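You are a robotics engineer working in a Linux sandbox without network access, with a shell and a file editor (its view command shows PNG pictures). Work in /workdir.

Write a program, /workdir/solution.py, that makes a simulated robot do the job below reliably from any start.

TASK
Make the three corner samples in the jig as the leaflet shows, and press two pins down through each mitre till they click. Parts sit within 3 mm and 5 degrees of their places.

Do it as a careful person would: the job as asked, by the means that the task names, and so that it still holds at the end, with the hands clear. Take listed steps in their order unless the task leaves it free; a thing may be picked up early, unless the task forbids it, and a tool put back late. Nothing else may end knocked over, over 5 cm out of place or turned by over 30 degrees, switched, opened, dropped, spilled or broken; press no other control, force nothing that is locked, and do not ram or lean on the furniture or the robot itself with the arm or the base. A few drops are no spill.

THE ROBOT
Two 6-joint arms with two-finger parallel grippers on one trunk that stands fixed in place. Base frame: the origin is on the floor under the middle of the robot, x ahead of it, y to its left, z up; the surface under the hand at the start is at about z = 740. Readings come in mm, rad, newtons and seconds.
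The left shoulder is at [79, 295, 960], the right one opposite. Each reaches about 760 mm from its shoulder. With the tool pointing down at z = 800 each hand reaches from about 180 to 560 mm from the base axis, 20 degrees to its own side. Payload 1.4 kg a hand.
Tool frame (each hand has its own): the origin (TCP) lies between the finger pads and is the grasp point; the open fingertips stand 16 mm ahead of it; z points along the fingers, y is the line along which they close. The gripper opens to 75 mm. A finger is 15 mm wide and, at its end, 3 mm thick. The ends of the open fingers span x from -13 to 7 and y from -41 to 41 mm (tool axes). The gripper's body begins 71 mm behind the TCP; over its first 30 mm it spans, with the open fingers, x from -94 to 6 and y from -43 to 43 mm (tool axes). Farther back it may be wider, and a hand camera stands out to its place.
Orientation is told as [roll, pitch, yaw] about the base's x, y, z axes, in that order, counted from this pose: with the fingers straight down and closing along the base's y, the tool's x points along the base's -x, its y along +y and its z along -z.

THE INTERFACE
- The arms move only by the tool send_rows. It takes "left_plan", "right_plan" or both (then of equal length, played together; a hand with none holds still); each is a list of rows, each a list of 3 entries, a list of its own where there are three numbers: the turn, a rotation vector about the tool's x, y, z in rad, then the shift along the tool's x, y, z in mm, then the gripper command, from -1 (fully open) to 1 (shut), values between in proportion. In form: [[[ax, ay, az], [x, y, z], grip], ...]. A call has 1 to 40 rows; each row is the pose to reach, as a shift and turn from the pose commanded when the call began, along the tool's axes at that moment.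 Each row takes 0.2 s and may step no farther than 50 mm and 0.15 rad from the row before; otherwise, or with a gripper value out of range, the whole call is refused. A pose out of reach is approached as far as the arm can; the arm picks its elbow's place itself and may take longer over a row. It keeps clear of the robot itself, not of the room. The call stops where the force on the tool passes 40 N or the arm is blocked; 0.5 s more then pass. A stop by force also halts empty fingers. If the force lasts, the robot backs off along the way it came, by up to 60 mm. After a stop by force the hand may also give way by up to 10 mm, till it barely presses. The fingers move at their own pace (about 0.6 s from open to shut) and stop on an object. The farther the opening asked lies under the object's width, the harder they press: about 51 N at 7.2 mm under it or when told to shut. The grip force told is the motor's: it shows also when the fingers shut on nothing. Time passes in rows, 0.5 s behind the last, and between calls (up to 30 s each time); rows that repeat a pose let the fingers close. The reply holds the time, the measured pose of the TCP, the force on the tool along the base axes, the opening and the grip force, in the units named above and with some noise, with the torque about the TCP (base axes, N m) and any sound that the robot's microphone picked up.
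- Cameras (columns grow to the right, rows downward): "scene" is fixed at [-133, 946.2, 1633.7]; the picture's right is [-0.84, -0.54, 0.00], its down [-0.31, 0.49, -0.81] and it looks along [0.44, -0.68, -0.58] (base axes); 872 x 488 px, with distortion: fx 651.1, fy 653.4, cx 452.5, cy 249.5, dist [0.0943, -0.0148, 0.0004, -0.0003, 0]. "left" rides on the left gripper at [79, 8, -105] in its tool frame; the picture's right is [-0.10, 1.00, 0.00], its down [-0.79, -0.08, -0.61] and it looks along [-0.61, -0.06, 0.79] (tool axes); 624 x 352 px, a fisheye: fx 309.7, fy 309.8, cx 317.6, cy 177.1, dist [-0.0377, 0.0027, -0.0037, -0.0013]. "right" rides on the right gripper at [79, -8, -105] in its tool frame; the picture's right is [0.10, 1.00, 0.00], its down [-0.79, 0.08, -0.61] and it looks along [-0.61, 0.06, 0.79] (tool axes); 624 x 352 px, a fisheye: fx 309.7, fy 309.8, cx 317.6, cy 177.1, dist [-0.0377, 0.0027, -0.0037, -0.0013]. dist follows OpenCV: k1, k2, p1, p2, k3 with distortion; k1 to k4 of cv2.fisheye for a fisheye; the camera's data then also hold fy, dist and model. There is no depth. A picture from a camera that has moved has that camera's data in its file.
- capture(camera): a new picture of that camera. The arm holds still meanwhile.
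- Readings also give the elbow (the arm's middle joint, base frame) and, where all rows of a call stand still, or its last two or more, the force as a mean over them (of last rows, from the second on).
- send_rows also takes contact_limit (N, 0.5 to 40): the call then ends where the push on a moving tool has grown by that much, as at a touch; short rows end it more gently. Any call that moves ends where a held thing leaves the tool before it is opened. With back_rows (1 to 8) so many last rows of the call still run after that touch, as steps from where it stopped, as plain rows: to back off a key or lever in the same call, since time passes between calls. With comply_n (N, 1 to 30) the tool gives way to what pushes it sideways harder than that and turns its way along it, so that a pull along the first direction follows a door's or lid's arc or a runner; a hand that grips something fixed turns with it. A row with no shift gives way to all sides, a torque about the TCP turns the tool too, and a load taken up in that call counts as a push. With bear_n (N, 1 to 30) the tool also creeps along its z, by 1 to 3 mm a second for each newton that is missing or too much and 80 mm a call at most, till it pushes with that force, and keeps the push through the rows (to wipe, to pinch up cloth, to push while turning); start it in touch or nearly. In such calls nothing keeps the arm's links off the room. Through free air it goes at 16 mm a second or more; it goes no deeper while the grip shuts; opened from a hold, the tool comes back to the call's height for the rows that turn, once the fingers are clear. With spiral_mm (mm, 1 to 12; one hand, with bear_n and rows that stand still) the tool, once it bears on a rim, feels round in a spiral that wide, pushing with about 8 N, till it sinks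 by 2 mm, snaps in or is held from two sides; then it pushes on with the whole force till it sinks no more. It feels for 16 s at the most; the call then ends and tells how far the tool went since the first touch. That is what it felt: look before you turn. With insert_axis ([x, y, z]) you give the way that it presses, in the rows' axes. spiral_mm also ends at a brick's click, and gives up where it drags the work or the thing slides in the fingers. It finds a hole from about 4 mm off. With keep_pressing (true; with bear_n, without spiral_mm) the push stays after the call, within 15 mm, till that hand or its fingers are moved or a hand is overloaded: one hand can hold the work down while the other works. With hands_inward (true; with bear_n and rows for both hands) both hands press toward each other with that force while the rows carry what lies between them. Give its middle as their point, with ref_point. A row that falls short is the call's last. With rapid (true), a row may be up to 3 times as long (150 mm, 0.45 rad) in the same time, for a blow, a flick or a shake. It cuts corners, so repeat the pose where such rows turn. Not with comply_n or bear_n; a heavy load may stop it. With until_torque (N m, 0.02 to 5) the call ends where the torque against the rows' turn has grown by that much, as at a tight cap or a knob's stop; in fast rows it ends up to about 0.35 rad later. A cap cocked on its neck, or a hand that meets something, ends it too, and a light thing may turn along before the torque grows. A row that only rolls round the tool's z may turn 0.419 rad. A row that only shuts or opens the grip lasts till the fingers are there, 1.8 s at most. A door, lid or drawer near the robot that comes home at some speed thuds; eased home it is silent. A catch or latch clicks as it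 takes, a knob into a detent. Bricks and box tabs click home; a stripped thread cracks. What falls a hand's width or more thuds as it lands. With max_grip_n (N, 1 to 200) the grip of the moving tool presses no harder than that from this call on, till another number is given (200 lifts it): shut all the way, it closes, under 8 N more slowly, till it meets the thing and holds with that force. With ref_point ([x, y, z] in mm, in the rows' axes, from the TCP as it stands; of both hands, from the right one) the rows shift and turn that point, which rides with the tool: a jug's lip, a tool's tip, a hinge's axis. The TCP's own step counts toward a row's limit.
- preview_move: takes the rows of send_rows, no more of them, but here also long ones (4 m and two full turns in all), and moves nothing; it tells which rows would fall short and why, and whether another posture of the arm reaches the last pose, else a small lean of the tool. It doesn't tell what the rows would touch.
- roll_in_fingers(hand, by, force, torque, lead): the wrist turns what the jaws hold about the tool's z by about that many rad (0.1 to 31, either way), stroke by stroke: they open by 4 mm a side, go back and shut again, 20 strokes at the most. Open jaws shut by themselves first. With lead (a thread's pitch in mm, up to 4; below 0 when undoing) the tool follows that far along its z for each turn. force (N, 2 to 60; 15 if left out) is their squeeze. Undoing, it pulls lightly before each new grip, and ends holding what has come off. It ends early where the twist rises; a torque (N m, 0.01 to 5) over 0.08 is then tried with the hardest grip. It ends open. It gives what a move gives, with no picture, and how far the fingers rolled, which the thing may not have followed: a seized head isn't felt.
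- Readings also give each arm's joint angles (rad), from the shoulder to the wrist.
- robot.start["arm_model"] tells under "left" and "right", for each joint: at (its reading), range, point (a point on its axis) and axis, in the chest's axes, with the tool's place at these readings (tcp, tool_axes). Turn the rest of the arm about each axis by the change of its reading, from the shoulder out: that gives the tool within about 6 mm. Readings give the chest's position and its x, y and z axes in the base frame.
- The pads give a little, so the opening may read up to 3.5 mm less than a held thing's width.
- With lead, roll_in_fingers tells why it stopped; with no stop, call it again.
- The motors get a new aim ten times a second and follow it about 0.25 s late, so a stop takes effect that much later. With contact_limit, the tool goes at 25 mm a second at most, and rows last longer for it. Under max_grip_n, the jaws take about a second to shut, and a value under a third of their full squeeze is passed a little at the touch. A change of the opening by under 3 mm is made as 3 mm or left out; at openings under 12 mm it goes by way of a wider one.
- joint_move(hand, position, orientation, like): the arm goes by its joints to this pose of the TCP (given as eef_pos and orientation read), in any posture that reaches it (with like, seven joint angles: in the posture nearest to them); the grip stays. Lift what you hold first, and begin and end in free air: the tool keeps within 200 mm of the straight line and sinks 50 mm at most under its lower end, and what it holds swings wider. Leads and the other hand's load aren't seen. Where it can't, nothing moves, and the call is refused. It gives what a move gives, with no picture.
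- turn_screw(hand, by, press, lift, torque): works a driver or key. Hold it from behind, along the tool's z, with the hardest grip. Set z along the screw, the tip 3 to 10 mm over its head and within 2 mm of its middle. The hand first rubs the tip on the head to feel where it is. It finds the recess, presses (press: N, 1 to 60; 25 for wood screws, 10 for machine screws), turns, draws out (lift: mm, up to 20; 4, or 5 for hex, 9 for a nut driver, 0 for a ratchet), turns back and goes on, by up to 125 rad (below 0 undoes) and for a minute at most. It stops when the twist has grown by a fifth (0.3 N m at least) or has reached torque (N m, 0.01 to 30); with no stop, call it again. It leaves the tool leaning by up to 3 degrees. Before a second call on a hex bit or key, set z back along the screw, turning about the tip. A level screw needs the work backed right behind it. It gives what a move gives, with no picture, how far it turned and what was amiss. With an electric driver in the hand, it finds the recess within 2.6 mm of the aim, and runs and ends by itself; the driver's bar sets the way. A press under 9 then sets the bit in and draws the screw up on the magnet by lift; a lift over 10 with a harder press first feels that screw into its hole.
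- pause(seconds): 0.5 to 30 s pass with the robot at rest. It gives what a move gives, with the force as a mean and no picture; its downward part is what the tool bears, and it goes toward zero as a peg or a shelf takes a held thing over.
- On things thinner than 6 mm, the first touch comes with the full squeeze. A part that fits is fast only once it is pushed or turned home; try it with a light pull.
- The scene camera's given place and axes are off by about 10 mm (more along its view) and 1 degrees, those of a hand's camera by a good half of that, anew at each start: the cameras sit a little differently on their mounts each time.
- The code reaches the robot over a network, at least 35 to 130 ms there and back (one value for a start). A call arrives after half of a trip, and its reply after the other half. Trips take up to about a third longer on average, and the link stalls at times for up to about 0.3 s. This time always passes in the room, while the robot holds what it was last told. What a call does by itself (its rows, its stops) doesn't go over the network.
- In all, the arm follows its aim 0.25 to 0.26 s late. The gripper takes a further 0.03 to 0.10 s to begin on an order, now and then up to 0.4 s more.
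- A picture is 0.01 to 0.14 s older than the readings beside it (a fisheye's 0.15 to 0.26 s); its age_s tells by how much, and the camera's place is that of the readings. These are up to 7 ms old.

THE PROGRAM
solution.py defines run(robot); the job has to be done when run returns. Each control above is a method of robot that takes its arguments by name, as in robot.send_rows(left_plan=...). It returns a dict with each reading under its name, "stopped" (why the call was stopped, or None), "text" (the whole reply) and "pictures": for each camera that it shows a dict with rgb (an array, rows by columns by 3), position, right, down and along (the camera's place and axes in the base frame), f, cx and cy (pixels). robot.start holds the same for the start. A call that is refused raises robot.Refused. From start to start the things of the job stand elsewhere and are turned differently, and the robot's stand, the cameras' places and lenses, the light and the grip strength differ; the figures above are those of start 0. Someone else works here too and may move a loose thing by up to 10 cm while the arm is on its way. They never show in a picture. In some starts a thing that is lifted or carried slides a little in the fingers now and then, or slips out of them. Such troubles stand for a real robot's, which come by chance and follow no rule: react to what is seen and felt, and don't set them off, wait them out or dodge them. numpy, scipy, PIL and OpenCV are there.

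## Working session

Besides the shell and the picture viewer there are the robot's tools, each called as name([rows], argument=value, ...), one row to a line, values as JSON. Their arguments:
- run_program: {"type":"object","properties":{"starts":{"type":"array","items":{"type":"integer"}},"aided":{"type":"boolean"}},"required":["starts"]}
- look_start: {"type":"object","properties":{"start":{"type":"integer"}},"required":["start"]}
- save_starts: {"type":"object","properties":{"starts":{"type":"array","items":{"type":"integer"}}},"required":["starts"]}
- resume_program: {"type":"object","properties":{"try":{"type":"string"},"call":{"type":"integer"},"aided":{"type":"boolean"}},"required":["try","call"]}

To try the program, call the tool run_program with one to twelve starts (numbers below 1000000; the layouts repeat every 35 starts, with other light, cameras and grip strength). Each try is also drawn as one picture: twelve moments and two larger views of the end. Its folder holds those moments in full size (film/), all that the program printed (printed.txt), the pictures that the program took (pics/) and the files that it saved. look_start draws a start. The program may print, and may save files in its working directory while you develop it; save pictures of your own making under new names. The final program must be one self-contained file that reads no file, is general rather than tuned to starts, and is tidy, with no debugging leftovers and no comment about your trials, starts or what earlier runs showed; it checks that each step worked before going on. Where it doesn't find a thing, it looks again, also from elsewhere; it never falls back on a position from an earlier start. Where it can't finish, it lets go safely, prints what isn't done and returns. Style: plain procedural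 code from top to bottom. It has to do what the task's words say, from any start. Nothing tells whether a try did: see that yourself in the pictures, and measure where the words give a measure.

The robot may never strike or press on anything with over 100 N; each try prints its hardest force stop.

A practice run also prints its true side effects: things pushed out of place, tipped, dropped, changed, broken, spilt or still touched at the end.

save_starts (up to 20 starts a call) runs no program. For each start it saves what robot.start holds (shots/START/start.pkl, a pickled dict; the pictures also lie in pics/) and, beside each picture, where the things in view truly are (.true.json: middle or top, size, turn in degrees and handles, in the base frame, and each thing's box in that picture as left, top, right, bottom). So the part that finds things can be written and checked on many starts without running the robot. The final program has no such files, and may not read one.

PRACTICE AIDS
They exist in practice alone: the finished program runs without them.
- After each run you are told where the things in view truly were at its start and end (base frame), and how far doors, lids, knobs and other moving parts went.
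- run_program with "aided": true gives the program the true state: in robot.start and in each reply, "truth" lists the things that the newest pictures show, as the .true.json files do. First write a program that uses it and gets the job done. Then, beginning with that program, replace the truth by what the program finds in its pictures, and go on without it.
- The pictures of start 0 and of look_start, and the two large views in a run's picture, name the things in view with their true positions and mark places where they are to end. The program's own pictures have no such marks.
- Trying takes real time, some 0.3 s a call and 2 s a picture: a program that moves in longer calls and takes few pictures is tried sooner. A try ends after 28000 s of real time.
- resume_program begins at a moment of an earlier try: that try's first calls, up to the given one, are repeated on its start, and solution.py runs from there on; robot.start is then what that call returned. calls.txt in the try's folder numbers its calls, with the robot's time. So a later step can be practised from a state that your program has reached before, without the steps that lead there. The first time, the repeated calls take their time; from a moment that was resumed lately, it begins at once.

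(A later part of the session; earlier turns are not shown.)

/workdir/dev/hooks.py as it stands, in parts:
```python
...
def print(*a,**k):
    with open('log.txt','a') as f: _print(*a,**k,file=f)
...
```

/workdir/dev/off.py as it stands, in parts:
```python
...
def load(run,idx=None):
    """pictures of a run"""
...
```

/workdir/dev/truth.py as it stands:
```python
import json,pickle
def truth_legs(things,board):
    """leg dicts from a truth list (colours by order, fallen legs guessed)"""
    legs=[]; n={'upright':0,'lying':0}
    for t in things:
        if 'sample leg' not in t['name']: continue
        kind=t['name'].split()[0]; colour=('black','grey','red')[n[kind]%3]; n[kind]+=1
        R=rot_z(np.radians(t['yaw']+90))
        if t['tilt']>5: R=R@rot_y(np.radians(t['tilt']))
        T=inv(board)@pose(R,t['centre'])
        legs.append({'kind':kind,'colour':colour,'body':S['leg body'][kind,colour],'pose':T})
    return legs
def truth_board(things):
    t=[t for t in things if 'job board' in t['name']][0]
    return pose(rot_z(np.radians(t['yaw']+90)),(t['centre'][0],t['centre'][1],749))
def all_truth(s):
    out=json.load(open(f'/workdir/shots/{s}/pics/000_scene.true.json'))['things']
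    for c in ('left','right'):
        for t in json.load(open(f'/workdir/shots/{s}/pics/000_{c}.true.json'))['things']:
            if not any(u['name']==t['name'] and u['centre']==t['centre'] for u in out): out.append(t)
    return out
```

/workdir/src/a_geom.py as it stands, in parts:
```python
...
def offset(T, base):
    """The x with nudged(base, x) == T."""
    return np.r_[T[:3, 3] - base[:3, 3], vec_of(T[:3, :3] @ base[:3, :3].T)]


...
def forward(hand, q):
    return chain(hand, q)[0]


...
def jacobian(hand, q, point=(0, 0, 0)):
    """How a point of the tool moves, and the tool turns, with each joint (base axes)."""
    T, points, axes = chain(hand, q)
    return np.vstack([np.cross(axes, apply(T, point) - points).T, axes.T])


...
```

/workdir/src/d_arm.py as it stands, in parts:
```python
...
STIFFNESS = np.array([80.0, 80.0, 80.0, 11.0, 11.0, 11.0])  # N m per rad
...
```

```bash
cd /workdir && cat runs/029_start143/log.txt; cat > t65.py <<'E'
exec(open("dev/off.py").read())
np.set_printoptions(precision=1,suppress=True,linewidth=200)
import sys
run=sorted(glob.glob('runs/029*'))[int(sys.argv[1])]; D=pickle.load(open(run+'/sends.pkl','rb'))
c=D[1][5]
for tag in sys.argv[2:]:
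  print(tag)
  for x in D:
    if x[8]==tag:
        a,b=x[5],x[6]; o=offset(forward('right',b),forward('right',a))
        print(' '.join('%5.1f'%v for v in (b-c)*1e3),'|',' '.join('%5.1f'%v for v in (a-b)*1e3),'|',' '.join('%5.1f'%v for v in o*[1,1,1,1e3,1e3,1e3]))
E
python t65.py 0 zero1 zero5 tiny rep1 rep1h rep8
```

```text
clock: 4.5
left_eef_pos: [269.2, 49.3, 994.3]
left_orientation: [0.016, -0.002, -0.003]
left_ft_force: [-0.1, 0.4, 0.2]
left_torque: [-0.03, -0.02, -0.01]
left_finger_gap: 75.0
left_finger_force: 0.1
left_joint angles: [0.787, 0.339, 0.0, 1.37, 1.442, 1.583, 0.782]
left_elbow: [136.1, 224.0, 1209.1]
right_eef_pos: [521.6, -199.9, 938.8]
right_orientation: [0.003, -0.402, 0.197]
right_ft_force: [-0.6, 0.3, -0.4]
right_torque: [0.01, 0.0, -0.01]
right_finger_gap: 75.0
right_finger_force: 0.0
right_joint angles: [0.213, 0.59, 0.0, 1.229, 0.922, 1.574, 0.016]
right_elbow: [223.0, -264.9, 1179.0]
right joints allow a turn about the tool's z of: [2.094, -2.094]
chest position: [0.0, 0.2, 960.0]
chest axes: [[1.0, 0.0, 0.0], [0.0, 1.0, 0.0], [0.0, 0.0, 1.0]]
zero1
 -4.2  -7.6   3.5   7.0  -6.9   7.8 |   4.2   7.6  -3.5  -7.0   6.9  -7.8 |  -2.2  -1.0   2.0   8.5   4.8  -8.7
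 -4.2  -7.6   3.5   7.0  -6.9   7.8 |   4.2   7.6  -3.5  -7.0   6.9  -7.8 |  -2.2  -1.0   2.0   8.5   4.8  -8.7
 -3.7  -7.5   3.5   7.0  -6.6   8.0 |   3.7   7.5  -3.5  -7.0   6.6  -8.0 |  -2.2  -0.8   2.0   8.4   4.8  -8.5
 -3.7  -7.5   3.5   7.0  -6.6   8.0 |   3.7   7.5  -3.5  -7.0   6.6  -8.0 |  -2.2  -0.8   2.0   8.4   4.8  -8.5
 -3.6  -7.5   3.4   7.0  -6.6   8.1 |   3.6   7.5  -3.4  -7.0   6.6  -8.1 |  -2.2  -0.7   2.0   8.4   4.7  -8.5
 -3.6  -7.4   3.3   6.9  -6.6   8.1 |   3.6   7.4  -3.3  -6.9   6.6  -8.1 |  -2.1  -0.7   2.0   8.4   4.6  -8.5
 -3.6  -7.4   3.3   6.9  -6.6   8.1 |   3.6   7.4  -3.3  -6.9   6.6  -8.1 |  -2.1  -0.7   2.0   8.4   4.6  -8.5
 -3.4  -7.4   3.2   6.8  -6.6   8.2 |   3.4   7.4  -3.2  -6.8   6.6  -8.2 |  -2.2  -0.6   2.0   8.5   4.6  -8.4
zero5
 -3.1  -7.3   3.2   6.8  -6.9   7.2 |   3.1   7.3  -3.2  -6.8   6.9  -7.2 |  -2.2  -0.5   2.0   8.4   4.5  -7.1
 -3.1  -7.3   3.2   6.8  -6.9   7.2 |   3.1   7.3  -3.2  -6.8   6.9  -7.2 |  -2.2  -0.5   2.0   8.4   4.5  -7.1
 -3.1  -6.7   2.5   6.9  -7.0   6.5 |   3.1   6.7  -2.5  -6.9   7.0  -6.5 |  -2.0  -0.5   1.9   8.2   4.5  -6.4
 -3.0  -6.4   2.2   6.6  -7.0   6.6 |   3.0   6.4  -2.2  -6.6   7.0  -6.6 |  -1.9  -0.4   1.9   8.3   4.2  -6.3
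 -3.0  -5.9   1.2   7.2  -7.0   6.6 |   3.0   5.9  -1.2  -7.2   7.0  -6.6 |  -1.8  -0.4   1.9   8.3   4.3  -6.3
tiny
 -2.9  -5.9   1.1   7.2  -7.0   6.7 |   2.9   5.9  -1.1  -7.2   7.0  -6.7 |  -1.8  -0.3   1.9   8.3   4.3  -6.2
 -2.9  -5.9   1.1   7.2  -7.0   6.7 |   2.9   5.9  -1.1  -7.2   7.0  -6.7 |  -1.8  -0.3   1.9   8.4   4.3  -6.2
 -2.9  -5.9   1.1   7.2  -7.0   6.7 |   2.9   5.9  -1.1  -7.2   7.0  -6.7 |  -1.8  -0.3   1.9   8.3   4.3  -6.2
 -2.9  -5.9   1.1   7.2  -7.0   6.7 |   2.9   5.9  -1.1  -7.2   7.0  -6.7 |  -1.8  -0.3   1.9   8.4   4.3  -6.2
 -2.7  -5.7   0.9   7.1  -7.0   6.8 |   2.7   5.7  -0.9  -7.1   7.0  -6.8 |  -1.8  -0.2   1.9   8.4   4.1  -6.2
 -2.7  -5.7   0.9   7.1  -7.0   6.8 |   2.7   5.7  -0.9  -7.1   7.0  -6.7 |  -1.8  -0.2   1.9   8.4   4.1  -6.2
 -2.7  -5.7   0.9   7.1  -7.0   6.8 |   2.7   5.7  -0.9  -7.1   7.0  -6.8 |  -1.8  -0.2   1.9   8.4   4.1  -6.2
 -2.7  -5.7   0.9   7.1  -7.0   6.8 |   2.7   5.7  -0.9  -7.1   7.0  -6.7 |  -1.8  -0.2   1.9   8.4   4.1  -6.2
 -2.3  -5.7   0.9   7.0  -6.2   7.0 |   2.3   5.7  -0.9  -7.0   6.2  -7.0 |  -1.8  -0.1   1.9   7.8   4.0  -6.3
 -2.1  -5.7   0.9   7.0  -6.0   7.1 |   2.1   5.7  -0.9  -7.0   6.0  -7.1 |  -1.8  -0.1   1.9   7.7   3.9  -6.3
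 -2.1  -5.5   1.0   6.9  -6.0   7.1 |   2.1   5.5  -1.0  -6.9   6.0  -7.1 |  -1.8  -0.1   1.8   7.6   4.0  -6.3
 -2.0  -5.4   0.9   7.3  -6.3   6.0 |   2.0   5.4  -0.9  -7.3   6.3  -6.0 |  -1.8  -0.0   1.8   7.4   4.4  -5.0
 -2.0  -5.4   0.9   7.3  -6.3   6.0 |   2.0   5.4  -0.9  -7.3   6.3  -6.0 |  -1.9  -0.0   1.8   7.4   4.4  -5.0
 -1.9  -5.2   0.7   7.1  -6.3   6.0 |   1.9   5.3  -0.7  -7.1   6.3  -6.0 |  -1.8   0.0   1.8   7.5   4.2  -5.0
 -1.9  -5.2   0.7   7.1  -6.3   6.0 |   1.9   5.2  -0.7  -7.1   6.3  -6.0 |  -1.8   0.0   1.8   7.5   4.2  -5.0
 -1.9  -5.4   1.3   6.3  -6.3   6.0 |   1.9   5.5  -1.3  -6.3   6.3  -6.0 |  -1.7   0.0   1.7   7.6   3.8  -5.0
rep1
 -1.9  -5.4   1.3   6.3  -6.3   6.0 |   1.9   5.4  -1.3  -6.3   6.3  -6.0 |  -1.7   0.1   1.7   7.6   3.8  -5.0
 13.0  12.0  27.3  15.7   9.9  15.4 |   5.0  18.0   2.7   8.3   8.1   2.6 |   3.6  -0.3   9.0  13.3 -26.6   0.1
  5.7  11.4  11.4   7.1   5.4   3.3 |  -5.7 -11.4 -11.4  -7.1  -5.4  -3.3 |  -5.1   0.9  -8.9 -10.2  28.3   0.6
 11.9  15.1  15.4  20.9   8.7  12.9 |   6.1  14.9  14.6   3.1   9.3   5.1 |   5.3  -0.3  10.9  14.4 -30.0   1.9
  5.7  12.2  14.7   4.9   6.3   5.2 |  -5.7 -12.2 -14.7  -4.9  -6.3  -5.2 |  -5.4   0.7 -10.2 -10.7  30.1  -1.5
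 12.2  14.6  46.8  15.2   8.9   9.9 |   5.8  15.4 -16.8   8.8   9.1   8.1 |  -1.2  -1.8   2.2   7.5  -5.5   4.8
  5.8   9.6  11.4   9.3   8.7   7.2 |  -5.8  -9.6 -11.4  -9.3  -8.7  -7.2 |  -5.5   0.4  -8.3 -11.8  28.4  -4.1
 12.7  13.4  27.6  12.7  13.1  18.7 |   5.3  16.6   2.4  11.3   4.9  -0.7 |   4.3  -0.6   8.4  11.8 -28.4  -4.4
  6.2  10.5  22.7   5.3   8.7   7.6 |  -6.2 -10.5 -22.7  -5.3  -8.7  -7.6 |  -7.4   0.2 -11.8 -13.5  36.3  -4.1
 13.4  11.1  27.4  19.9  12.9  13.2 |   4.6  18.9   2.6   4.1   5.1   4.8 |   2.7  -0.9   9.2   9.1 -24.0   1.6
  5.8  10.2  11.4  15.9   6.7  10.1 |  -5.8 -10.2 -11.4 -15.9  -6.7 -10.1 |  -7.1   0.5  -8.8 -10.5  35.9  -6.1
 12.7  12.0  22.5  14.2  11.1  13.3 |   5.3  18.0   7.5   9.8   6.9   4.7 |   5.2  -0.3  10.5  12.9 -33.1   1.4
  5.4   9.9   4.9  13.6   6.0   3.8 |  -5.4  -9.9  -4.9 -13.6  -6.0  -3.8 |  -5.0   0.6  -6.6 -10.2  26.8  -0.4
 12.0  13.8  20.2  22.8   9.0  14.8 |   6.0  16.2   9.8   1.2   9.0   3.2 |   3.7  -0.6  10.0  13.5 -24.6  -0.1
  5.9  10.2  17.3   9.9   3.2   5.4 |  -5.9 -10.2 -17.3  -9.9  -3.2  -5.4 |  -7.3   0.9 -10.3  -9.1  36.3  -0.3
 11.9  13.0  20.6  16.4   8.0  14.7 |   6.1  17.0   9.4   7.6  10.0   3.3 |   5.1  -0.1  10.5  16.0 -31.0   0.3
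rep1h
  4.2  11.0  20.2   0.8   4.9   5.6 |  -4.2 -11.0 -20.2  -0.8  -4.9  -5.6 |  -5.7   0.2 -11.1  -9.3  30.7  -2.9
 11.1  13.5  27.2  12.6   8.6  15.5 |   6.9  16.5   2.8  11.4   9.4   2.5 |   4.4  -0.7   8.5  14.9 -28.0  -1.4
  4.3  11.0  25.7   2.3   6.0   3.8 |  -4.3 -11.0 -25.7  -2.3  -6.0  -3.8 |  -7.3  -0.4 -12.8 -12.5  37.2  -1.5
 12.2  12.7  27.6  15.8  14.9  15.0 |   5.8  17.3   2.4   8.2   3.1   3.0 |   3.8  -1.5   8.6   8.3 -26.7  -1.9
  4.1  10.5  26.9  -0.8   5.4   3.0 |  -4.1 -10.5 -26.9   0.8  -5.4  -3.0 |  -6.9  -0.3 -12.8 -11.8  34.8  -0.6
 11.2  13.3  29.0  19.6   8.6   7.7 |   6.8  16.7   1.0   4.4   9.4  10.3 |   2.4  -1.5   7.8  10.4 -20.0   6.1
  3.9  10.9  23.5   7.0   3.1   4.1 |  -3.9 -10.9 -23.5  -7.0  -3.1  -4.1 |  -7.9  -0.2 -12.3 -10.3  40.0  -1.1
 10.5  12.9  34.1  11.1  12.3  13.2 |   7.5  17.1  -4.1  12.9   5.7   4.8 |   3.3  -2.0   6.9   9.7 -24.3  -1.1
  4.1  11.0  11.4   2.3   4.3   2.9 |  -4.1 -11.0 -11.4  -2.3  -4.3  -2.9 |  -3.8   0.5  -8.6  -8.2  23.5  -0.2
 12.2  13.5  24.6  15.6  12.9  17.7 |   5.8  16.5   5.4   8.4   5.1   0.3 |   4.4  -0.9   9.2  11.6 -28.4  -3.8
  5.9  11.3  14.9   2.7  11.0   6.6 |  -5.9 -11.3 -14.9  -2.7 -11.0  -6.6 |  -4.8   0.2  -9.7 -13.8  26.4  -4.5
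 13.5  13.5  21.7  16.6  13.1  11.3 |   4.5  16.5   8.3   7.4   4.9   6.7 |   4.8  -0.5  10.0   9.7 -30.6   3.4
  6.0  10.6  18.3  10.8  11.1   7.5 |  -6.0 -10.6 -18.3 -10.8 -11.1  -7.5 |  -7.5  -0.3 -10.8 -16.0  37.0  -5.1
 12.3  13.4  36.5  13.6  11.8  11.8 |   5.7  16.6  -6.5  10.4   6.2   6.2 |   1.9  -1.5   5.8   8.4 -19.0   2.2
  6.4  11.1  11.3   6.2   8.5   6.4 |  -6.4 -11.1 -11.3  -6.2  -8.5  -6.4 |  -4.9   0.9  -8.8 -11.5  26.7  -2.7
 12.1  12.7  26.9  18.1   9.9   9.7 |   5.9  17.3   3.1   5.9   8.1   8.3 |   3.2  -1.0   8.7  10.8 -24.2   4.6
rep8
  3.9  10.1   7.0   8.0   5.8   6.6 |  -3.9 -10.1  -7.0  -8.0  -5.8  -6.6 |  -4.0   0.3  -7.1  -8.2  23.8  -4.4
 13.2  13.8  27.7  19.9  13.9  15.6 |   4.8  16.2   2.3   4.1   4.1   2.4 |   2.6  -1.1   7.9   8.2 -21.2  -1.3
  5.2  11.5  15.0   5.5  11.0   8.2 |  -5.2 -11.5 -15.0  -5.5 -11.0  -8.2 |  -5.4  -0.2 -10.0 -13.9  29.6  -6.5
 13.4  13.4  31.0  19.6  13.0  11.3 |   4.6  16.6  -1.0   4.4   5.0   6.7 |   1.8  -1.2   7.2   7.1 -18.7   3.4
  5.7  10.1   5.2  11.6   8.6   6.5 |  -5.7 -10.1  -5.2 -11.6  -8.6  -6.5 |  -4.5   0.6  -6.7 -11.2  24.9  -3.6
 14.0  14.7  23.7  22.2  12.3  13.6 |   4.0  15.3   6.3   1.8   5.7   4.4 |   2.9  -0.4   8.6   9.2 -21.7   2.1
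  4.5  11.2   3.3  15.2   6.2   4.5 |  -4.5 -11.2  -3.3 -15.2  -6.2  -4.5 |  -4.9   0.2  -6.9 -10.4  28.1  -2.0
 12.0  12.7  36.2  19.2   9.4  11.6 |   6.0  17.3  -6.2   4.8   8.6   6.4 |   0.6  -1.5   6.0   9.6 -13.8   2.8
  4.3   9.7  15.3   5.3   5.3   5.0 |  -4.3  -9.7 -15.3  -5.3  -5.3  -5.0 |  -5.5   0.2  -9.3  -9.5  28.9  -2.3
 15.9  14.9  28.9  19.1  12.1  18.3 |   2.1  15.1   1.1   4.9   5.9  -0.3 |   2.1   0.5   7.1  10.4 -19.2  -0.5
  7.5  11.5   6.3   9.0   8.3   5.1 |  -7.5 -11.5  -6.3  -9.0  -8.3  -5.1 |  -4.4   1.5  -7.5 -11.5  24.7  -0.3
 14.4  12.9  28.9  19.1  11.7  16.7 |   3.6  17.1   1.1   4.9   6.3   1.3 |   2.3  -0.1   8.0  10.7 -21.2  -0.3
  6.1  11.7  10.1   5.3   6.6   6.8 |  -6.1 -11.7 -10.1  -5.3  -6.6  -6.8 |  -4.4   1.1  -8.6  -9.4  25.5  -2.7
 14.2  15.0  27.3  14.9  10.3  11.7 |   3.8  15.0   2.7   9.1   7.7   6.3 |   3.6   0.1   7.7  11.2 -24.6   4.6
  5.4  10.9  10.3   4.0   6.4   5.2 |  -5.4 -10.9 -10.3  -4.0  -6.4  -5.2 |  -4.0   0.9  -8.2  -9.3  23.6  -1.8
 13.1  13.8  34.5  15.8  10.0  11.1 |   4.9  16.2  -4.5   8.2   8.0   6.9 |   1.7  -0.9   6.1   9.8 -18.0   4.2
  5.7  12.0  -0.9  10.6   7.1   8.4 |  -5.7 -12.0   0.9 -10.6  -7.1  -8.4 |  -3.0   1.3  -5.7  -8.0  20.3  -4.8
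  7.9  11.2  -0.9  11.2  10.0   8.9 |  -2.2   0.8  -0.0  -0.6  -2.9  -0.5 |  -0.3   0.5   0.3  -2.4  -0.7   0.7
```

```bash
cd /workdir && python t65.py 0 one0 one1 one2 one4 | cut -c1-76 > tmp/a.txt;  python t65.py 1 one0 one1 one2 one4 | cut -c1-76 > tmp/b.txt; paste tmp/a.txt tmp/b.txt | cut -c1-37,39-75,77-113,116-152 | awk '{print}' 
```

```text
one0	one0
  7.6  11.3  -0.8  11.1   9.2   8.7 | -1.0   0.7  -0.1  -0.5  -2.1  -0.3 |	  7.6  10.3  18.9  14.4   5.9   8.7   0.3   0.7  -0.4   1.1  -0.3  -0.4 |
 10.1  11.6  -0.8  10.9  10.2   9.6 | -2.5   0.5  -0.1  -0.4  -3.1  -1.2 |	  9.8  10.5  18.7  14.2   6.0   9.1  -0.9   0.6  -0.2   1.2  -0.4  -0.8 |
  9.9  11.4  -0.7  11.1   9.3   9.5 | -1.2   0.6  -0.2  -0.5  -2.2  -1.1 |	  9.4  10.4  18.7  14.3   5.9   8.5   0.5   0.6  -0.3   1.1  -0.3  -0.2 |
  9.9  11.4  -0.7  11.1   9.3   9.5 | -0.2   0.6  -0.2  -0.5  -2.2  -1.1 |	 10.5   9.9  19.9  13.7   6.1   9.5   0.4   1.1  -1.5   1.8  -0.5  -1.2 |
  9.9  11.4  -0.7  11.1   9.3   9.5 |  0.8   0.6  -0.2  -0.5  -2.2  -1.1 |	 10.7   9.8  19.8  13.8   6.1   9.6   1.3   1.2  -1.4   1.7  -0.5  -1.4 |
 11.1  11.4  -1.0  12.1   9.3  10.2 |  0.6   0.6   0.1  -1.6  -2.2  -1.8 |	 12.5  10.4  20.1  14.3   6.6   9.5   0.4   0.7  -1.6   1.1  -1.1  -1.2 |
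 11.8  11.0  -0.4  11.4   9.4  10.5 |  0.9   1.0  -0.5  -0.8  -2.3  -2.1 |	 12.7  10.5  20.1  14.1   6.6   9.6   1.3   0.5  -1.6   1.3  -1.1  -1.4 |
 12.0  11.0  -0.4  11.4   9.4  10.6 |  1.7   1.0  -0.5  -0.8  -2.3  -2.2 |	 12.7  10.5  20.1  14.1   6.6   9.6   2.3   0.5  -1.6   1.3  -1.1  -1.4 |
 12.2  11.3  -1.1  12.2   9.2   9.6 |  2.4   0.7   0.2  -1.7  -2.1  -1.2 |	 14.4  11.0  21.8  13.9   6.1   9.5   1.6   0.0  -3.3   1.5  -0.5  -1.2 |
 13.6  11.2  -1.0  12.3   9.3  11.2 |  2.1   0.8   0.1  -1.7  -2.2  -2.8 |	 14.4  10.1  22.1  14.0   6.1   9.5   2.6   0.9  -3.6   1.4  -0.5  -1.2 |
 13.8  11.2  -1.0  12.2   8.3   9.4 |  2.9   0.8   0.2  -1.7  -1.2  -1.0 |	 14.4  10.2  22.1  13.9   5.4   8.5   3.5   0.8  -3.7   1.5   0.2  -0.2 |
 13.9  11.3  -1.1  12.2   8.3   9.5 |  3.8   0.7   0.2  -1.6  -1.2  -1.1 |	 14.6  10.3  22.1  13.9   5.4   8.6   4.4   0.7  -3.6   1.6   0.2  -0.3 |
 15.9  11.4  -1.0  12.1   8.3   9.4 |  2.8   0.6   0.1  -1.5  -1.2  -1.0 |	 14.7  10.2  22.0  14.0   5.4   8.7   5.2   0.9  -3.5   1.5   0.2  -0.4 |
 15.9  11.4  -1.0  12.1   8.3   9.4 |  3.8   0.6   0.1  -1.5  -1.2  -1.0 |	 18.1  10.0  21.9  14.0   6.3   8.4   2.8   1.0  -3.4   1.4  -0.7  -0.1 |
 16.1  11.3  -1.1  12.2   8.3   9.5 |  3.6   0.7   0.2  -1.6  -1.2  -1.1 |	 18.3   9.9  21.8  14.1   6.3   8.5   2.6   1.1  -3.3   1.3  -0.7  -0.2 |
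 14.2  11.1  -0.8  11.3   8.3   9.6 |  3.5   0.9  -0.1  -0.7  -1.2  -1.2 |	 18.0  10.2  21.7  13.9   5.9   8.3   1.0   0.9  -3.3   1.5  -0.3  -0.0 |
 16.0  11.1  -1.1  12.3   9.2   9.5 | -0.3   0.9   0.2  -1.8  -2.1  -1.1 |	 17.5   9.8  21.7  14.2   6.2   8.0  -0.5   1.2  -3.2   1.2  -0.6   0.3 |
 13.4  11.5  -1.1  12.1   8.3   9.1 |  0.3   0.6   0.2  -1.5  -1.2  -0.7 |	 17.6   9.8  21.7  14.2   6.2   8.1  -2.7   1.2  -3.2   1.2  -0.6   0.2 |
 14.3  11.5  -1.1  12.0   8.3   9.7 | -2.6   0.5   0.2  -1.5  -1.2  -1.3 |	 16.5  10.2  21.9  13.9   6.5   9.0  -3.6   0.8  -3.5   1.5  -0.9  -0.7 |
 12.3  11.0  -0.6  11.4   8.3   9.7 | -2.6   1.0  -0.3  -0.8  -1.2  -1.3 |	 14.5   9.8  21.7  14.2   6.0   8.6  -3.6   1.2  -3.2   1.2  -0.4  -0.3 |
 11.5  11.4  -1.2  12.1   8.4  10.4 | -3.8   0.6   0.3  -1.6  -1.3  -2.0 |	 13.2  10.5  22.1  13.7   6.6  10.0  -4.3   0.5  -3.6   1.7  -1.0  -1.7 |
 10.6  11.1  -0.6  11.3   8.5   9.9 | -5.0   0.9  -0.3  -0.7  -1.3  -1.5 |	 13.2  10.5  22.1  13.7   6.6  10.0  -6.3   0.5  -3.6   1.7  -1.0  -1.7 |
one1	one1
 10.8  11.2  -0.6  11.3   8.5  10.0 | -5.1   2.8  -0.3  -0.7  -1.3  -1.6 |	 13.2  10.0  22.1  13.6   6.6  10.0  -6.3   3.0  -3.6   1.8  -1.0  -1.7 |
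 12.9  11.6   1.0  10.4  10.3  10.1 | -7.2   4.4  -1.9   0.2  -3.2  -1.7 |	 13.2  10.3  22.2  13.4   6.6  10.0  -6.3   4.7  -3.7   2.0  -1.0  -1.7 |
 10.1  10.1   8.3   7.0   8.1   9.6 | -4.4   7.9  -9.2   3.5  -1.0  -1.2 |	 14.5  10.7  24.9  14.0   6.6   9.6  -7.6   6.3  -6.4   1.4  -1.0  -1.3 |
 10.8  11.5   7.8   8.0   8.7  11.3 | -5.1   8.5  -8.7   2.6  -1.6  -2.9 |	 12.9  10.3  25.7  12.4   6.6   9.8  -6.0   8.7  -7.2   3.0  -1.0  -1.5 |
 10.6  11.5   8.0   7.5   8.7  11.2 | -4.9  10.5  -8.9   3.1  -1.6  -2.8 |	 11.8   9.7  24.7  18.3   5.0  10.4  -4.9  11.3  -6.2  -2.9   0.6  -2.1 |
  9.2  11.5  10.1   8.5   6.4  10.4 | -3.5  12.5 -11.0   2.1   0.7  -2.0 |	 11.7   9.4  24.7  17.6   4.7   9.2  -4.8  13.7  -6.2  -2.2   0.9  -0.9 |
  9.3  10.9  10.1   8.5   8.5  11.1 | -3.7  15.1 -11.0   2.0  -1.4  -2.7 |	 11.8   9.7  24.6  17.9   5.0  10.4  -4.8  15.3  -6.2  -2.4   0.6  -2.1 |
  9.5  11.4  10.1   8.6   8.5  11.2 | -3.8  16.6 -11.0   1.9  -1.4  -2.8 |	 11.6  10.1  24.9  18.0   5.0  10.3  -4.7  16.9  -6.5  -2.6   0.6  -2.0 |
  9.1  11.3   9.9   8.2   8.1  11.5 | -3.4  18.7 -10.8   2.4  -1.0  -3.1 |	 12.2  12.2  23.8  21.0   6.2   9.5  -5.3  16.8  -5.3  -5.6  -0.6  -1.2 |
 10.3  12.9   8.4  10.6  10.1  11.0 | -4.7  19.1  -9.3   0.0  -3.0  -2.6 |	 12.2  12.2  23.8  21.0   6.2   9.5  -5.3  18.8  -5.3  -5.6  -0.6  -1.2 |
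 10.2  12.7  10.1   9.1  10.1  10.9 | -4.5  21.3 -11.0   1.4  -3.0  -2.5 |	 12.2  12.4  24.2  20.3   6.2   9.5  -5.3  20.6  -5.7  -4.9  -0.7  -1.2 |
 10.4  13.1  10.2   8.8   9.2  11.1 | -4.7  22.9 -11.1   1.7  -2.1  -2.7 |	 15.4  14.6  23.9  20.7   7.9  10.2  -8.5  20.4  -5.4  -5.3  -2.3  -1.9 |
 10.0  18.0  10.1  10.9   7.1  12.1 | -4.3  20.0 -11.0  -0.3  -0.0  -3.7 |	 12.5  14.4  23.9  20.9   6.5   9.6  -5.6  22.7  -5.4  -5.5  -0.9  -1.3 |
 10.0  18.8  10.4  10.3   8.3  11.0 | -4.3  21.2 -11.3   0.3  -1.2  -2.6 |	 12.5  13.8  27.3  17.7   6.5   9.6  -5.6  25.2  -8.8  -2.3  -0.9  -1.3 |
 10.0  18.8  10.4  10.3   8.3  11.0 | -4.3  21.2 -11.3   0.3  -1.2  -2.6 |	 12.6  14.4  27.0  17.9   6.5   9.6  -5.6  24.7  -8.5  -2.5  -0.9  -1.3 |
  9.6  20.7   6.3  12.4   8.3  10.7 | -4.0  15.3  -7.2  -1.8  -1.2  -2.3 |	 11.4  14.1  26.0  19.5   6.2   9.0  -4.5  20.9  -7.5  -4.1  -0.6  -0.7 |
  9.2  20.1   6.1   7.8   8.6  11.6 | -3.6  11.9  -7.0   2.8  -1.5  -3.2 |	 12.9  15.0  23.8  19.8   6.5   9.9  -6.0  16.0  -5.3  -4.4  -0.9  -1.6 |
  9.7  19.9   6.1   8.0   8.5  11.3 | -4.0   8.1  -7.0   2.6  -1.4  -2.9 |	 12.8  14.3  24.1  18.4   6.9  11.7  -5.9  12.7  -5.6  -3.0  -1.3  -3.4 |
 10.0  18.6   6.6   7.5   8.6  10.9 | -4.3   5.4  -7.5   3.1  -1.5  -2.5 |	 13.0  14.4  23.4  19.4   6.9  11.8  -6.0   8.6  -4.9  -3.9  -1.3  -3.5 |
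  9.4  19.1   4.7   7.6   6.6  11.7 | -3.7   0.9  -5.6   3.0   0.5  -3.3 |	 13.1  14.8  22.3  20.1   6.9  11.9  -6.2   4.2  -3.8  -4.6  -1.3  -3.6 |
  9.0  19.1   4.8   8.1   8.6  11.4 | -3.3  -3.1  -5.7   2.5  -1.5  -3.0 |	 11.4  13.7  27.5  12.4   5.5  10.1  -4.5   1.4  -9.0   3.0   0.0  -1.8 |
  9.1  19.1   4.8   8.0   8.6  11.6 | -3.5  -7.1  -5.7   2.5  -1.5  -3.2 |	 11.2  13.8  27.6  12.3   5.5  10.0  -4.3  -2.8  -9.1   3.1   0.0  -1.7 |
one2	one2
  8.9  19.0   4.2   8.6   8.6  11.4 | -3.3  -7.0  -3.1   2.0  -1.5  -3.0 |	 11.2  13.6  27.5  12.4   5.5  10.0  -4.3  -2.6  -7.0   3.0   0.0  -1.7 |
  9.0  17.5   9.6   8.2   8.6  11.5 | -3.4  -5.5  -6.5   2.3  -1.5  -3.1 |	 12.5  13.8  27.6  12.3   6.0   9.6  -5.5  -2.8  -5.1   3.1  -0.4  -1.3 |
  8.9  17.8   9.8   8.0   8.6  11.4 | -3.2  -5.8  -4.7   2.5  -1.5  -3.0 |	 11.2  13.6  27.5  12.4   5.5  10.0  -4.3  -2.6  -3.0   3.0   0.0  -1.7 |
  8.8  17.5   9.9   8.3   8.6  11.3 | -3.1  -5.5  -2.8   2.3  -1.5  -2.9 |	 11.7  13.5  27.9  17.5   5.7   9.1  -4.7  -2.5  -1.4  -2.1  -0.1  -0.9 |
  9.4  17.0  20.1   5.2   8.5  11.8 | -3.7  -5.0 -11.0   5.4  -1.4  -3.4 |	 11.0  13.7  27.9  17.4   6.1   9.9  -4.1  -2.7   0.6  -2.0  -0.5  -1.6 |
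  9.4  16.2  19.7   5.2   8.5  11.8 | -3.7  -4.2  -8.6   5.3  -1.4  -3.4 |	 11.2  13.9  27.8  18.2   6.1  10.1  -4.3  -2.9   2.7  -2.8  -0.5  -1.8 |
  9.5  16.5  19.8   5.0   8.5  11.9 | -3.9  -4.5  -6.7   5.6  -1.4  -3.5 |	 11.2  13.4  29.0  17.6   6.0  10.1  -4.3  -2.4   3.4  -2.1  -0.5  -1.8 |
  9.5  16.5  19.8   5.0   8.5  11.9 | -3.9  -4.5  -4.7   5.6  -1.4  -3.5 |	 10.8  13.4  33.8  17.0   5.4   9.8  -3.9  -2.4   0.7  -1.6   0.2  -1.5 |
 10.5  15.4  20.7  10.6   8.2  12.4 | -4.8  -3.4  -3.6  -0.1  -1.1  -4.0 |	 11.0  13.5  33.7  17.0   5.4   9.9  -4.0  -2.5   2.7  -1.6   0.2  -1.6 |
  9.5  16.3  20.6  11.2   8.4  11.9 | -3.8  -4.2  -1.5  -0.7  -1.3  -3.5 |	 10.4  13.4  41.9  16.1   6.8  11.5  -3.5  -2.4  -3.5  -0.7  -1.2  -3.2 |
  9.2  15.6  22.5  11.4   8.4  11.6 | -3.5  -3.6  -1.4  -0.8  -1.3  -3.2 |	 11.8  13.4  41.1  16.1   6.5  11.2  -4.9  -2.4  -0.7  -0.6  -0.9  -2.9 |
  8.3  16.6  31.5   7.5   6.7  11.2 | -2.6  -4.6  -8.4   3.1   0.4  -2.8 |	 11.8  13.4  41.4  16.1   6.5  11.2  -4.9  -2.4   1.1  -0.6  -0.9  -2.9 |
  9.0  16.1  31.7   7.6   8.4  11.6 | -3.3  -4.1  -6.6   3.0  -1.3  -3.2 |	 11.2  13.1  45.6  15.8   6.5  10.8  -4.3  -2.1  -1.1  -0.4  -0.9  -2.6 |
  9.3  15.9  37.9   5.5   8.3  11.8 | -3.6  -3.9 -10.8   5.1  -1.2  -3.4 |	 12.2  13.9  53.9  15.7   4.4   9.5  -5.2  -2.9  -7.5  -0.3   1.2  -1.3 |
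  8.9  15.3  38.1   5.7   8.3  11.5 | -3.2  -3.3 -11.0   4.9  -1.2  -3.1 |	 11.3  13.3  53.7  16.2   5.2  10.2  -4.4  -2.3  -7.2  -0.7   0.4  -1.9 |
  8.9  15.3  37.9   5.7   8.3  11.5 | -3.2  -3.3 -14.8   4.9  -1.2  -3.1 |	 11.4  13.3  53.7  16.2   5.2  10.3  -4.5  -2.3 -11.2  -0.7   0.4  -2.0 |
  9.1  15.3  36.3   5.7   8.3  11.6 | -3.4  -3.3 -17.2   4.9  -1.2  -3.2 |	 10.5  12.1  43.9  16.0   4.8   9.6  -3.6  -1.1  -5.4  -0.6   0.8  -1.3 |
  9.5  16.0  32.8   7.2   8.4  11.9 | -3.8  -3.9 -17.7   3.3  -1.3  -3.5 |	 10.7  13.2  41.2  17.2   5.4   9.8  -3.8  -2.2  -6.8  -1.8   0.2  -1.5 |
  9.9  15.9  21.2   9.2   8.6  11.4 | -4.2  -3.9 -10.0   1.3  -1.5  -3.0 |	 10.4  13.7  33.0  18.4   5.3   9.6  -3.5  -2.6  -2.5  -2.9   0.3  -1.3 |
  9.0  14.8  20.5   6.1   8.5  11.5 | -3.4  -2.8 -13.4   4.5  -1.4  -3.1 |	 10.2  13.1  32.2  17.4   6.1  10.7  -3.3  -2.1  -5.7  -1.9  -0.6  -2.4 |
  9.0  14.8  20.2   6.1   8.5  11.5 | -3.3  -2.8 -17.1   4.5  -1.4  -3.1 |	 10.7  13.2  32.1  17.3   6.3  10.9  -3.8  -2.1  -9.6  -1.9  -0.7  -2.6 |
 10.3  15.3  11.8   7.8   9.5  11.0 | -4.6  -3.3 -12.7   2.8  -2.4  -2.6 |	 10.3  12.0  27.9  18.5   5.9   9.5  -3.4  -1.0  -9.4  -3.1  -0.3  -1.2 |
one4	one4
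 10.2  15.2  11.7   7.8   8.6  11.0 | -4.5  -3.2 -12.6   2.7   0.5  -2.6 |	 11.0  12.5  27.4  18.7   5.9   9.9  -4.1  -1.5  -8.9  -3.3   1.7  -1.6 |
 10.1  15.1  11.5   7.8   8.6  10.9 | -4.5  -3.1 -12.4   2.7   2.5  -2.5 |	 10.1  12.6  27.3  18.6   5.9   9.3  -3.2  -1.6  -8.8  -3.2   3.7  -1.1 |
  8.5  15.0  11.1   7.9   8.6  11.1 | -2.8  -3.0 -12.0   2.7   4.5  -2.7 |	 10.1  12.6  27.3  18.6   5.9   9.3  -3.2  -1.6  -8.8  -3.2   5.7  -1.1 |
  8.6  15.0  11.1   7.9   8.6  11.2 | -3.0  -3.0 -12.0   2.7   6.5  -2.8 |	 10.1  11.7  28.0  17.9   5.9   9.4  -3.2  -0.7  -9.5  -2.4   7.6  -1.1 |
 10.2  15.0  10.9   7.9  11.0  11.0 | -4.6  -3.0 -11.8   2.7   6.1  -2.6 |	 11.0  12.3  27.4  18.1  11.8  11.3  -4.1  -1.2  -8.9  -2.7   3.8  -3.0 |
  8.6  15.1  10.8   7.8  10.6  11.2 | -2.9  -3.1 -11.7   2.7   8.5  -2.8 |	 11.1  11.8  27.7  17.9  11.8  11.3  -4.2  -0.8  -9.2  -2.4   5.8  -3.0 |
  8.4  14.1  11.6   7.2  13.5  14.4 | -2.7  -2.1 -12.5   3.4   7.6  -6.0 |	 10.3  12.2  26.9  18.0  11.7  10.8  -3.3  -1.2  -8.4  -2.6   7.9  -2.5 |
  8.4  15.2  10.6   7.4  13.5  14.4 | -2.7  -3.2 -11.5   3.2   9.6  -6.0 |	 10.4  11.6  27.3  17.9  11.7  10.9  -3.5  -0.6  -8.8  -2.5   9.9  -2.6 |
  8.8  15.1  10.5   7.5  13.8  14.6 | -3.1  -3.1 -11.4   3.1  11.3  -6.2 |	 10.0  11.9  26.3  18.7  11.9  11.8  -3.0  -0.9  -7.8  -3.3  11.7  -3.5 |
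  9.0  14.9  10.3   7.6  13.8  14.7 | -3.3  -2.9 -11.2   2.9  13.3  -6.3 |	 10.8  11.9  26.2  18.8  17.3  12.3  -3.9  -0.8  -7.7  -3.4   8.3  -4.1 |
 11.4  15.0  10.3   8.2  19.6  13.7 | -5.8  -3.0 -11.2   2.4   9.5  -5.3 |	 10.5  12.0  26.1  18.7  16.2  12.1  -3.6  -1.0  -7.6  -3.3  11.4  -3.8 |
  9.4  14.8  10.2   8.2  18.5  13.6 | -3.7  -2.8 -11.1   2.3  12.6  -5.2 |	 10.8  12.0  26.1  18.7  17.3  12.3  -3.9  -1.0  -7.6  -3.3  12.3  -4.0 |
  9.3  15.0  10.1   8.1  18.5  13.6 | -3.6  -2.9 -10.9   2.4  14.6  -5.2 |	 10.8  12.5  25.9  18.3  20.2  11.1  -3.9  -1.5  -7.5  -2.9  11.4  -2.8 |
  9.9  14.5  10.0   8.6  25.6  14.7 | -4.2  -2.5 -10.9   2.0   9.5  -6.3 |	 10.5  12.3  25.9  18.4  19.9  12.1  -3.6  -1.3  -7.4  -3.0  13.7  -3.8 |
  9.7  14.4   9.8   8.6  25.5  13.8 | -4.1  -2.4 -10.7   2.0   9.6  -5.4 |	 10.7  12.4  25.9  18.4  20.5  12.2  -3.7  -1.3  -7.4  -3.0  13.1  -3.9 |
 11.1  14.9   7.7   8.7  25.9  15.4 | -5.4  -2.9  -8.6   1.9   5.2  -7.0 |	 10.7  12.4  25.9  18.4  20.5  12.2  -3.7  -1.3  -7.4  -3.0   9.1  -3.9 |
  9.4  14.6   7.9   8.9  25.1  13.7 | -3.8  -2.6  -8.8   1.6   2.0  -5.3 |	 12.1  11.5  25.2  19.2  20.5  13.3  -5.2  -0.5  -6.7  -3.8   5.1  -5.0 |
  9.8  13.7   8.3   8.5  23.9  13.9 | -4.1  -1.7  -9.1   2.1  -0.8  -5.5 |	 11.2  11.3  25.7  18.3  18.9  11.9  -4.3  -0.3  -7.3  -2.8   2.7  -3.7 |
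  9.8  13.7   8.3   8.5  23.9  13.9 | -4.1  -1.7  -9.1   2.1  -4.8  -5.5 |	 11.2  11.3  25.7  18.3  18.9  11.9  -4.3  -0.3  -7.3  -2.8  -1.3  -3.7 |
 11.8  13.8   8.3   9.0  23.9  13.9 | -6.1  -1.8  -9.2   1.6  -8.8  -5.5 |	 12.8  11.2  25.6  18.3  18.9  11.7  -5.9  -0.2  -7.1  -2.9  -5.3  -3.4 |
 13.1  13.4   8.4   8.3  18.4  15.4 | -7.5  -1.4  -9.2   2.2  -7.3  -7.0 |	 11.4  11.1  25.7  14.9  15.1  10.9  -4.5  -0.1  -7.3   0.5  -5.6  -2.6 |
 11.9  13.9   8.3   8.7  16.9  13.9 | -6.2  -1.9  -9.2   1.8  -9.8  -5.5 |	  9.3  12.0  25.6  15.7  10.1  10.0  -2.4  -1.0  -7.1  -0.2  -4.5  -1.8 |
```

```bash
cd /workdir && cat > t66.py <<'E'
exec(open("dev/off.py").read())
np.set_printoptions(precision=2,suppress=True,linewidth=200)
for run in sorted(glob.glob('runs/029*')+glob.glob('runs/028*')):
    D=pickle.load(open(run+'/sends.pkl','rb'))
    groups={}
    for x in D: groups.setdefault('all' if '029' in run else x[8][-1],[]).append(x)
    for g,d in groups.items():
        if len(d)<20: continue
        F=np.array([x[9] for x in d]); P=[]
        for x in d:
            J=jacobian('right',x[6]).copy(); J[:3]*=1e-3
            P.append(np.linalg.solve(J.T,STIFFNESS*(x[5]-x[6]))[:3])
        P=np.array(P); k=-np.sum((F-F.mean(0))*(P-P.mean(0)))/np.sum((P-P.mean(0))**2); r=F+k*P
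        Jb=jacobian('right',d[0][6])[:3]*1e-3
        print(run[-12:],g,'gain %.2f'%k,'offset',r.mean(0),'sd',r.std(0),'P sd',P.std(0),'as lag',Jb.T@r.mean(0)/STIFFNESS*1e3)
E
python t66.py
```

```text
028_start143 0 gain 0.11 offset [ 0.12  0.08 -0.01] sd [0.7  0.54 0.56] P sd [2.68 1.15 2.27] as lag [ 0.18  0.04 -0.4  -2.95 -0.79  0.2 ]
028_start143 1 gain 0.12 offset [0.17 0.06 0.12] sd [1.39 0.56 0.61] P sd [6.2  1.81 2.38] as lag [ 0.13 -0.74 -1.   -4.44 -0.32  0.09]
028_start143 2 gain -0.00 offset [ 0.02 -0.05 -0.27] sd [1.71 0.53 0.54] P sd [11935.23   742.48  5536.57] as lag [-0.34  1.85  1.    1.32  0.84 -0.2 ]
028_start152 0 gain 0.18 offset [ 0.3  -0.    0.14] sd [0.78 0.51 0.64] P sd [2.23 0.98 2.11] as lag [-0.2  -0.43 -1.38 -6.38  0.92 -0.26]
028_start152 1 gain 0.15 offset [ 0.49 -0.01  0.25] sd [1.23 0.53 0.6 ] P sd [5.37 1.56 1.85] as lag [ -0.66  -1.53  -2.38 -11.44   1.7   -0.42]
028_start152 2 gain -0.00 offset [-0.07  0.06 -0.15] sd [1.94 0.45 0.59] P sd [126.39   9.26  50.64] as lag [ 0.47  1.08  0.73  2.42 -0.93  0.29]
028_start154 0 gain 0.18 offset [-0.02  0.07 -0.04] sd [0.74 0.52 0.6 ] P sd [2.27 0.91 2.07] as lag [ 0.24  0.11  0.12  0.03 -1.06  0.28]
028_start154 1 gain 0.08 offset [-0.03  0.   -0.11] sd [1.33 0.59 0.7 ] P sd [6.14 1.79 1.91] as lag [ 0.06  0.63  0.51  1.15 -0.16  0.04]
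028_start154 2 gain 0.00 offset [-0.3   0.   -0.19] sd [1.52 0.5  0.55] P sd [3377.55  203.05 1467.03] as lag [ 0.19  1.39  1.3   7.6  -0.34  0.24]
028_start157 0 gain 0.11 offset [-0.06  0.07 -0.05] sd [0.94 0.5  0.63] P sd [2.2  1.12 1.82] as lag [ 0.27  0.17  0.3   0.87 -1.18  0.31]
028_start157 1 gain 0.12 offset [ 0.18  0.02 -0.11] sd [1.36 0.6  0.73] P sd [6.47 1.83 2.27] as lag [-0.11  0.57 -0.14 -3.49  0.29 -0.07]
028_start157 2 gain 0.00 offset [-0.26 -0.02 -0.05] sd [1.84 0.56 0.92] P sd [5270.93  370.11 2088.49] as lag [ 0.03  0.48  0.64  5.81 -0.07  0.13]
029_start143 all gain 0.10 offset [0.36 0.04 0.02] sd [1.16 0.51 0.51] P sd [3.7  1.1  2.06] as lag [-0.2  -0.23 -1.17 -7.86  0.51 -0.11]
029_start157 all gain 0.05 offset [ 0.15  0.06 -0.  ] sd [1.   0.53 0.53] P sd [3.47 1.16 1.71] as lag [ 0.13 -0.01 -0.47 -3.52 -0.34  0.1 ]
```

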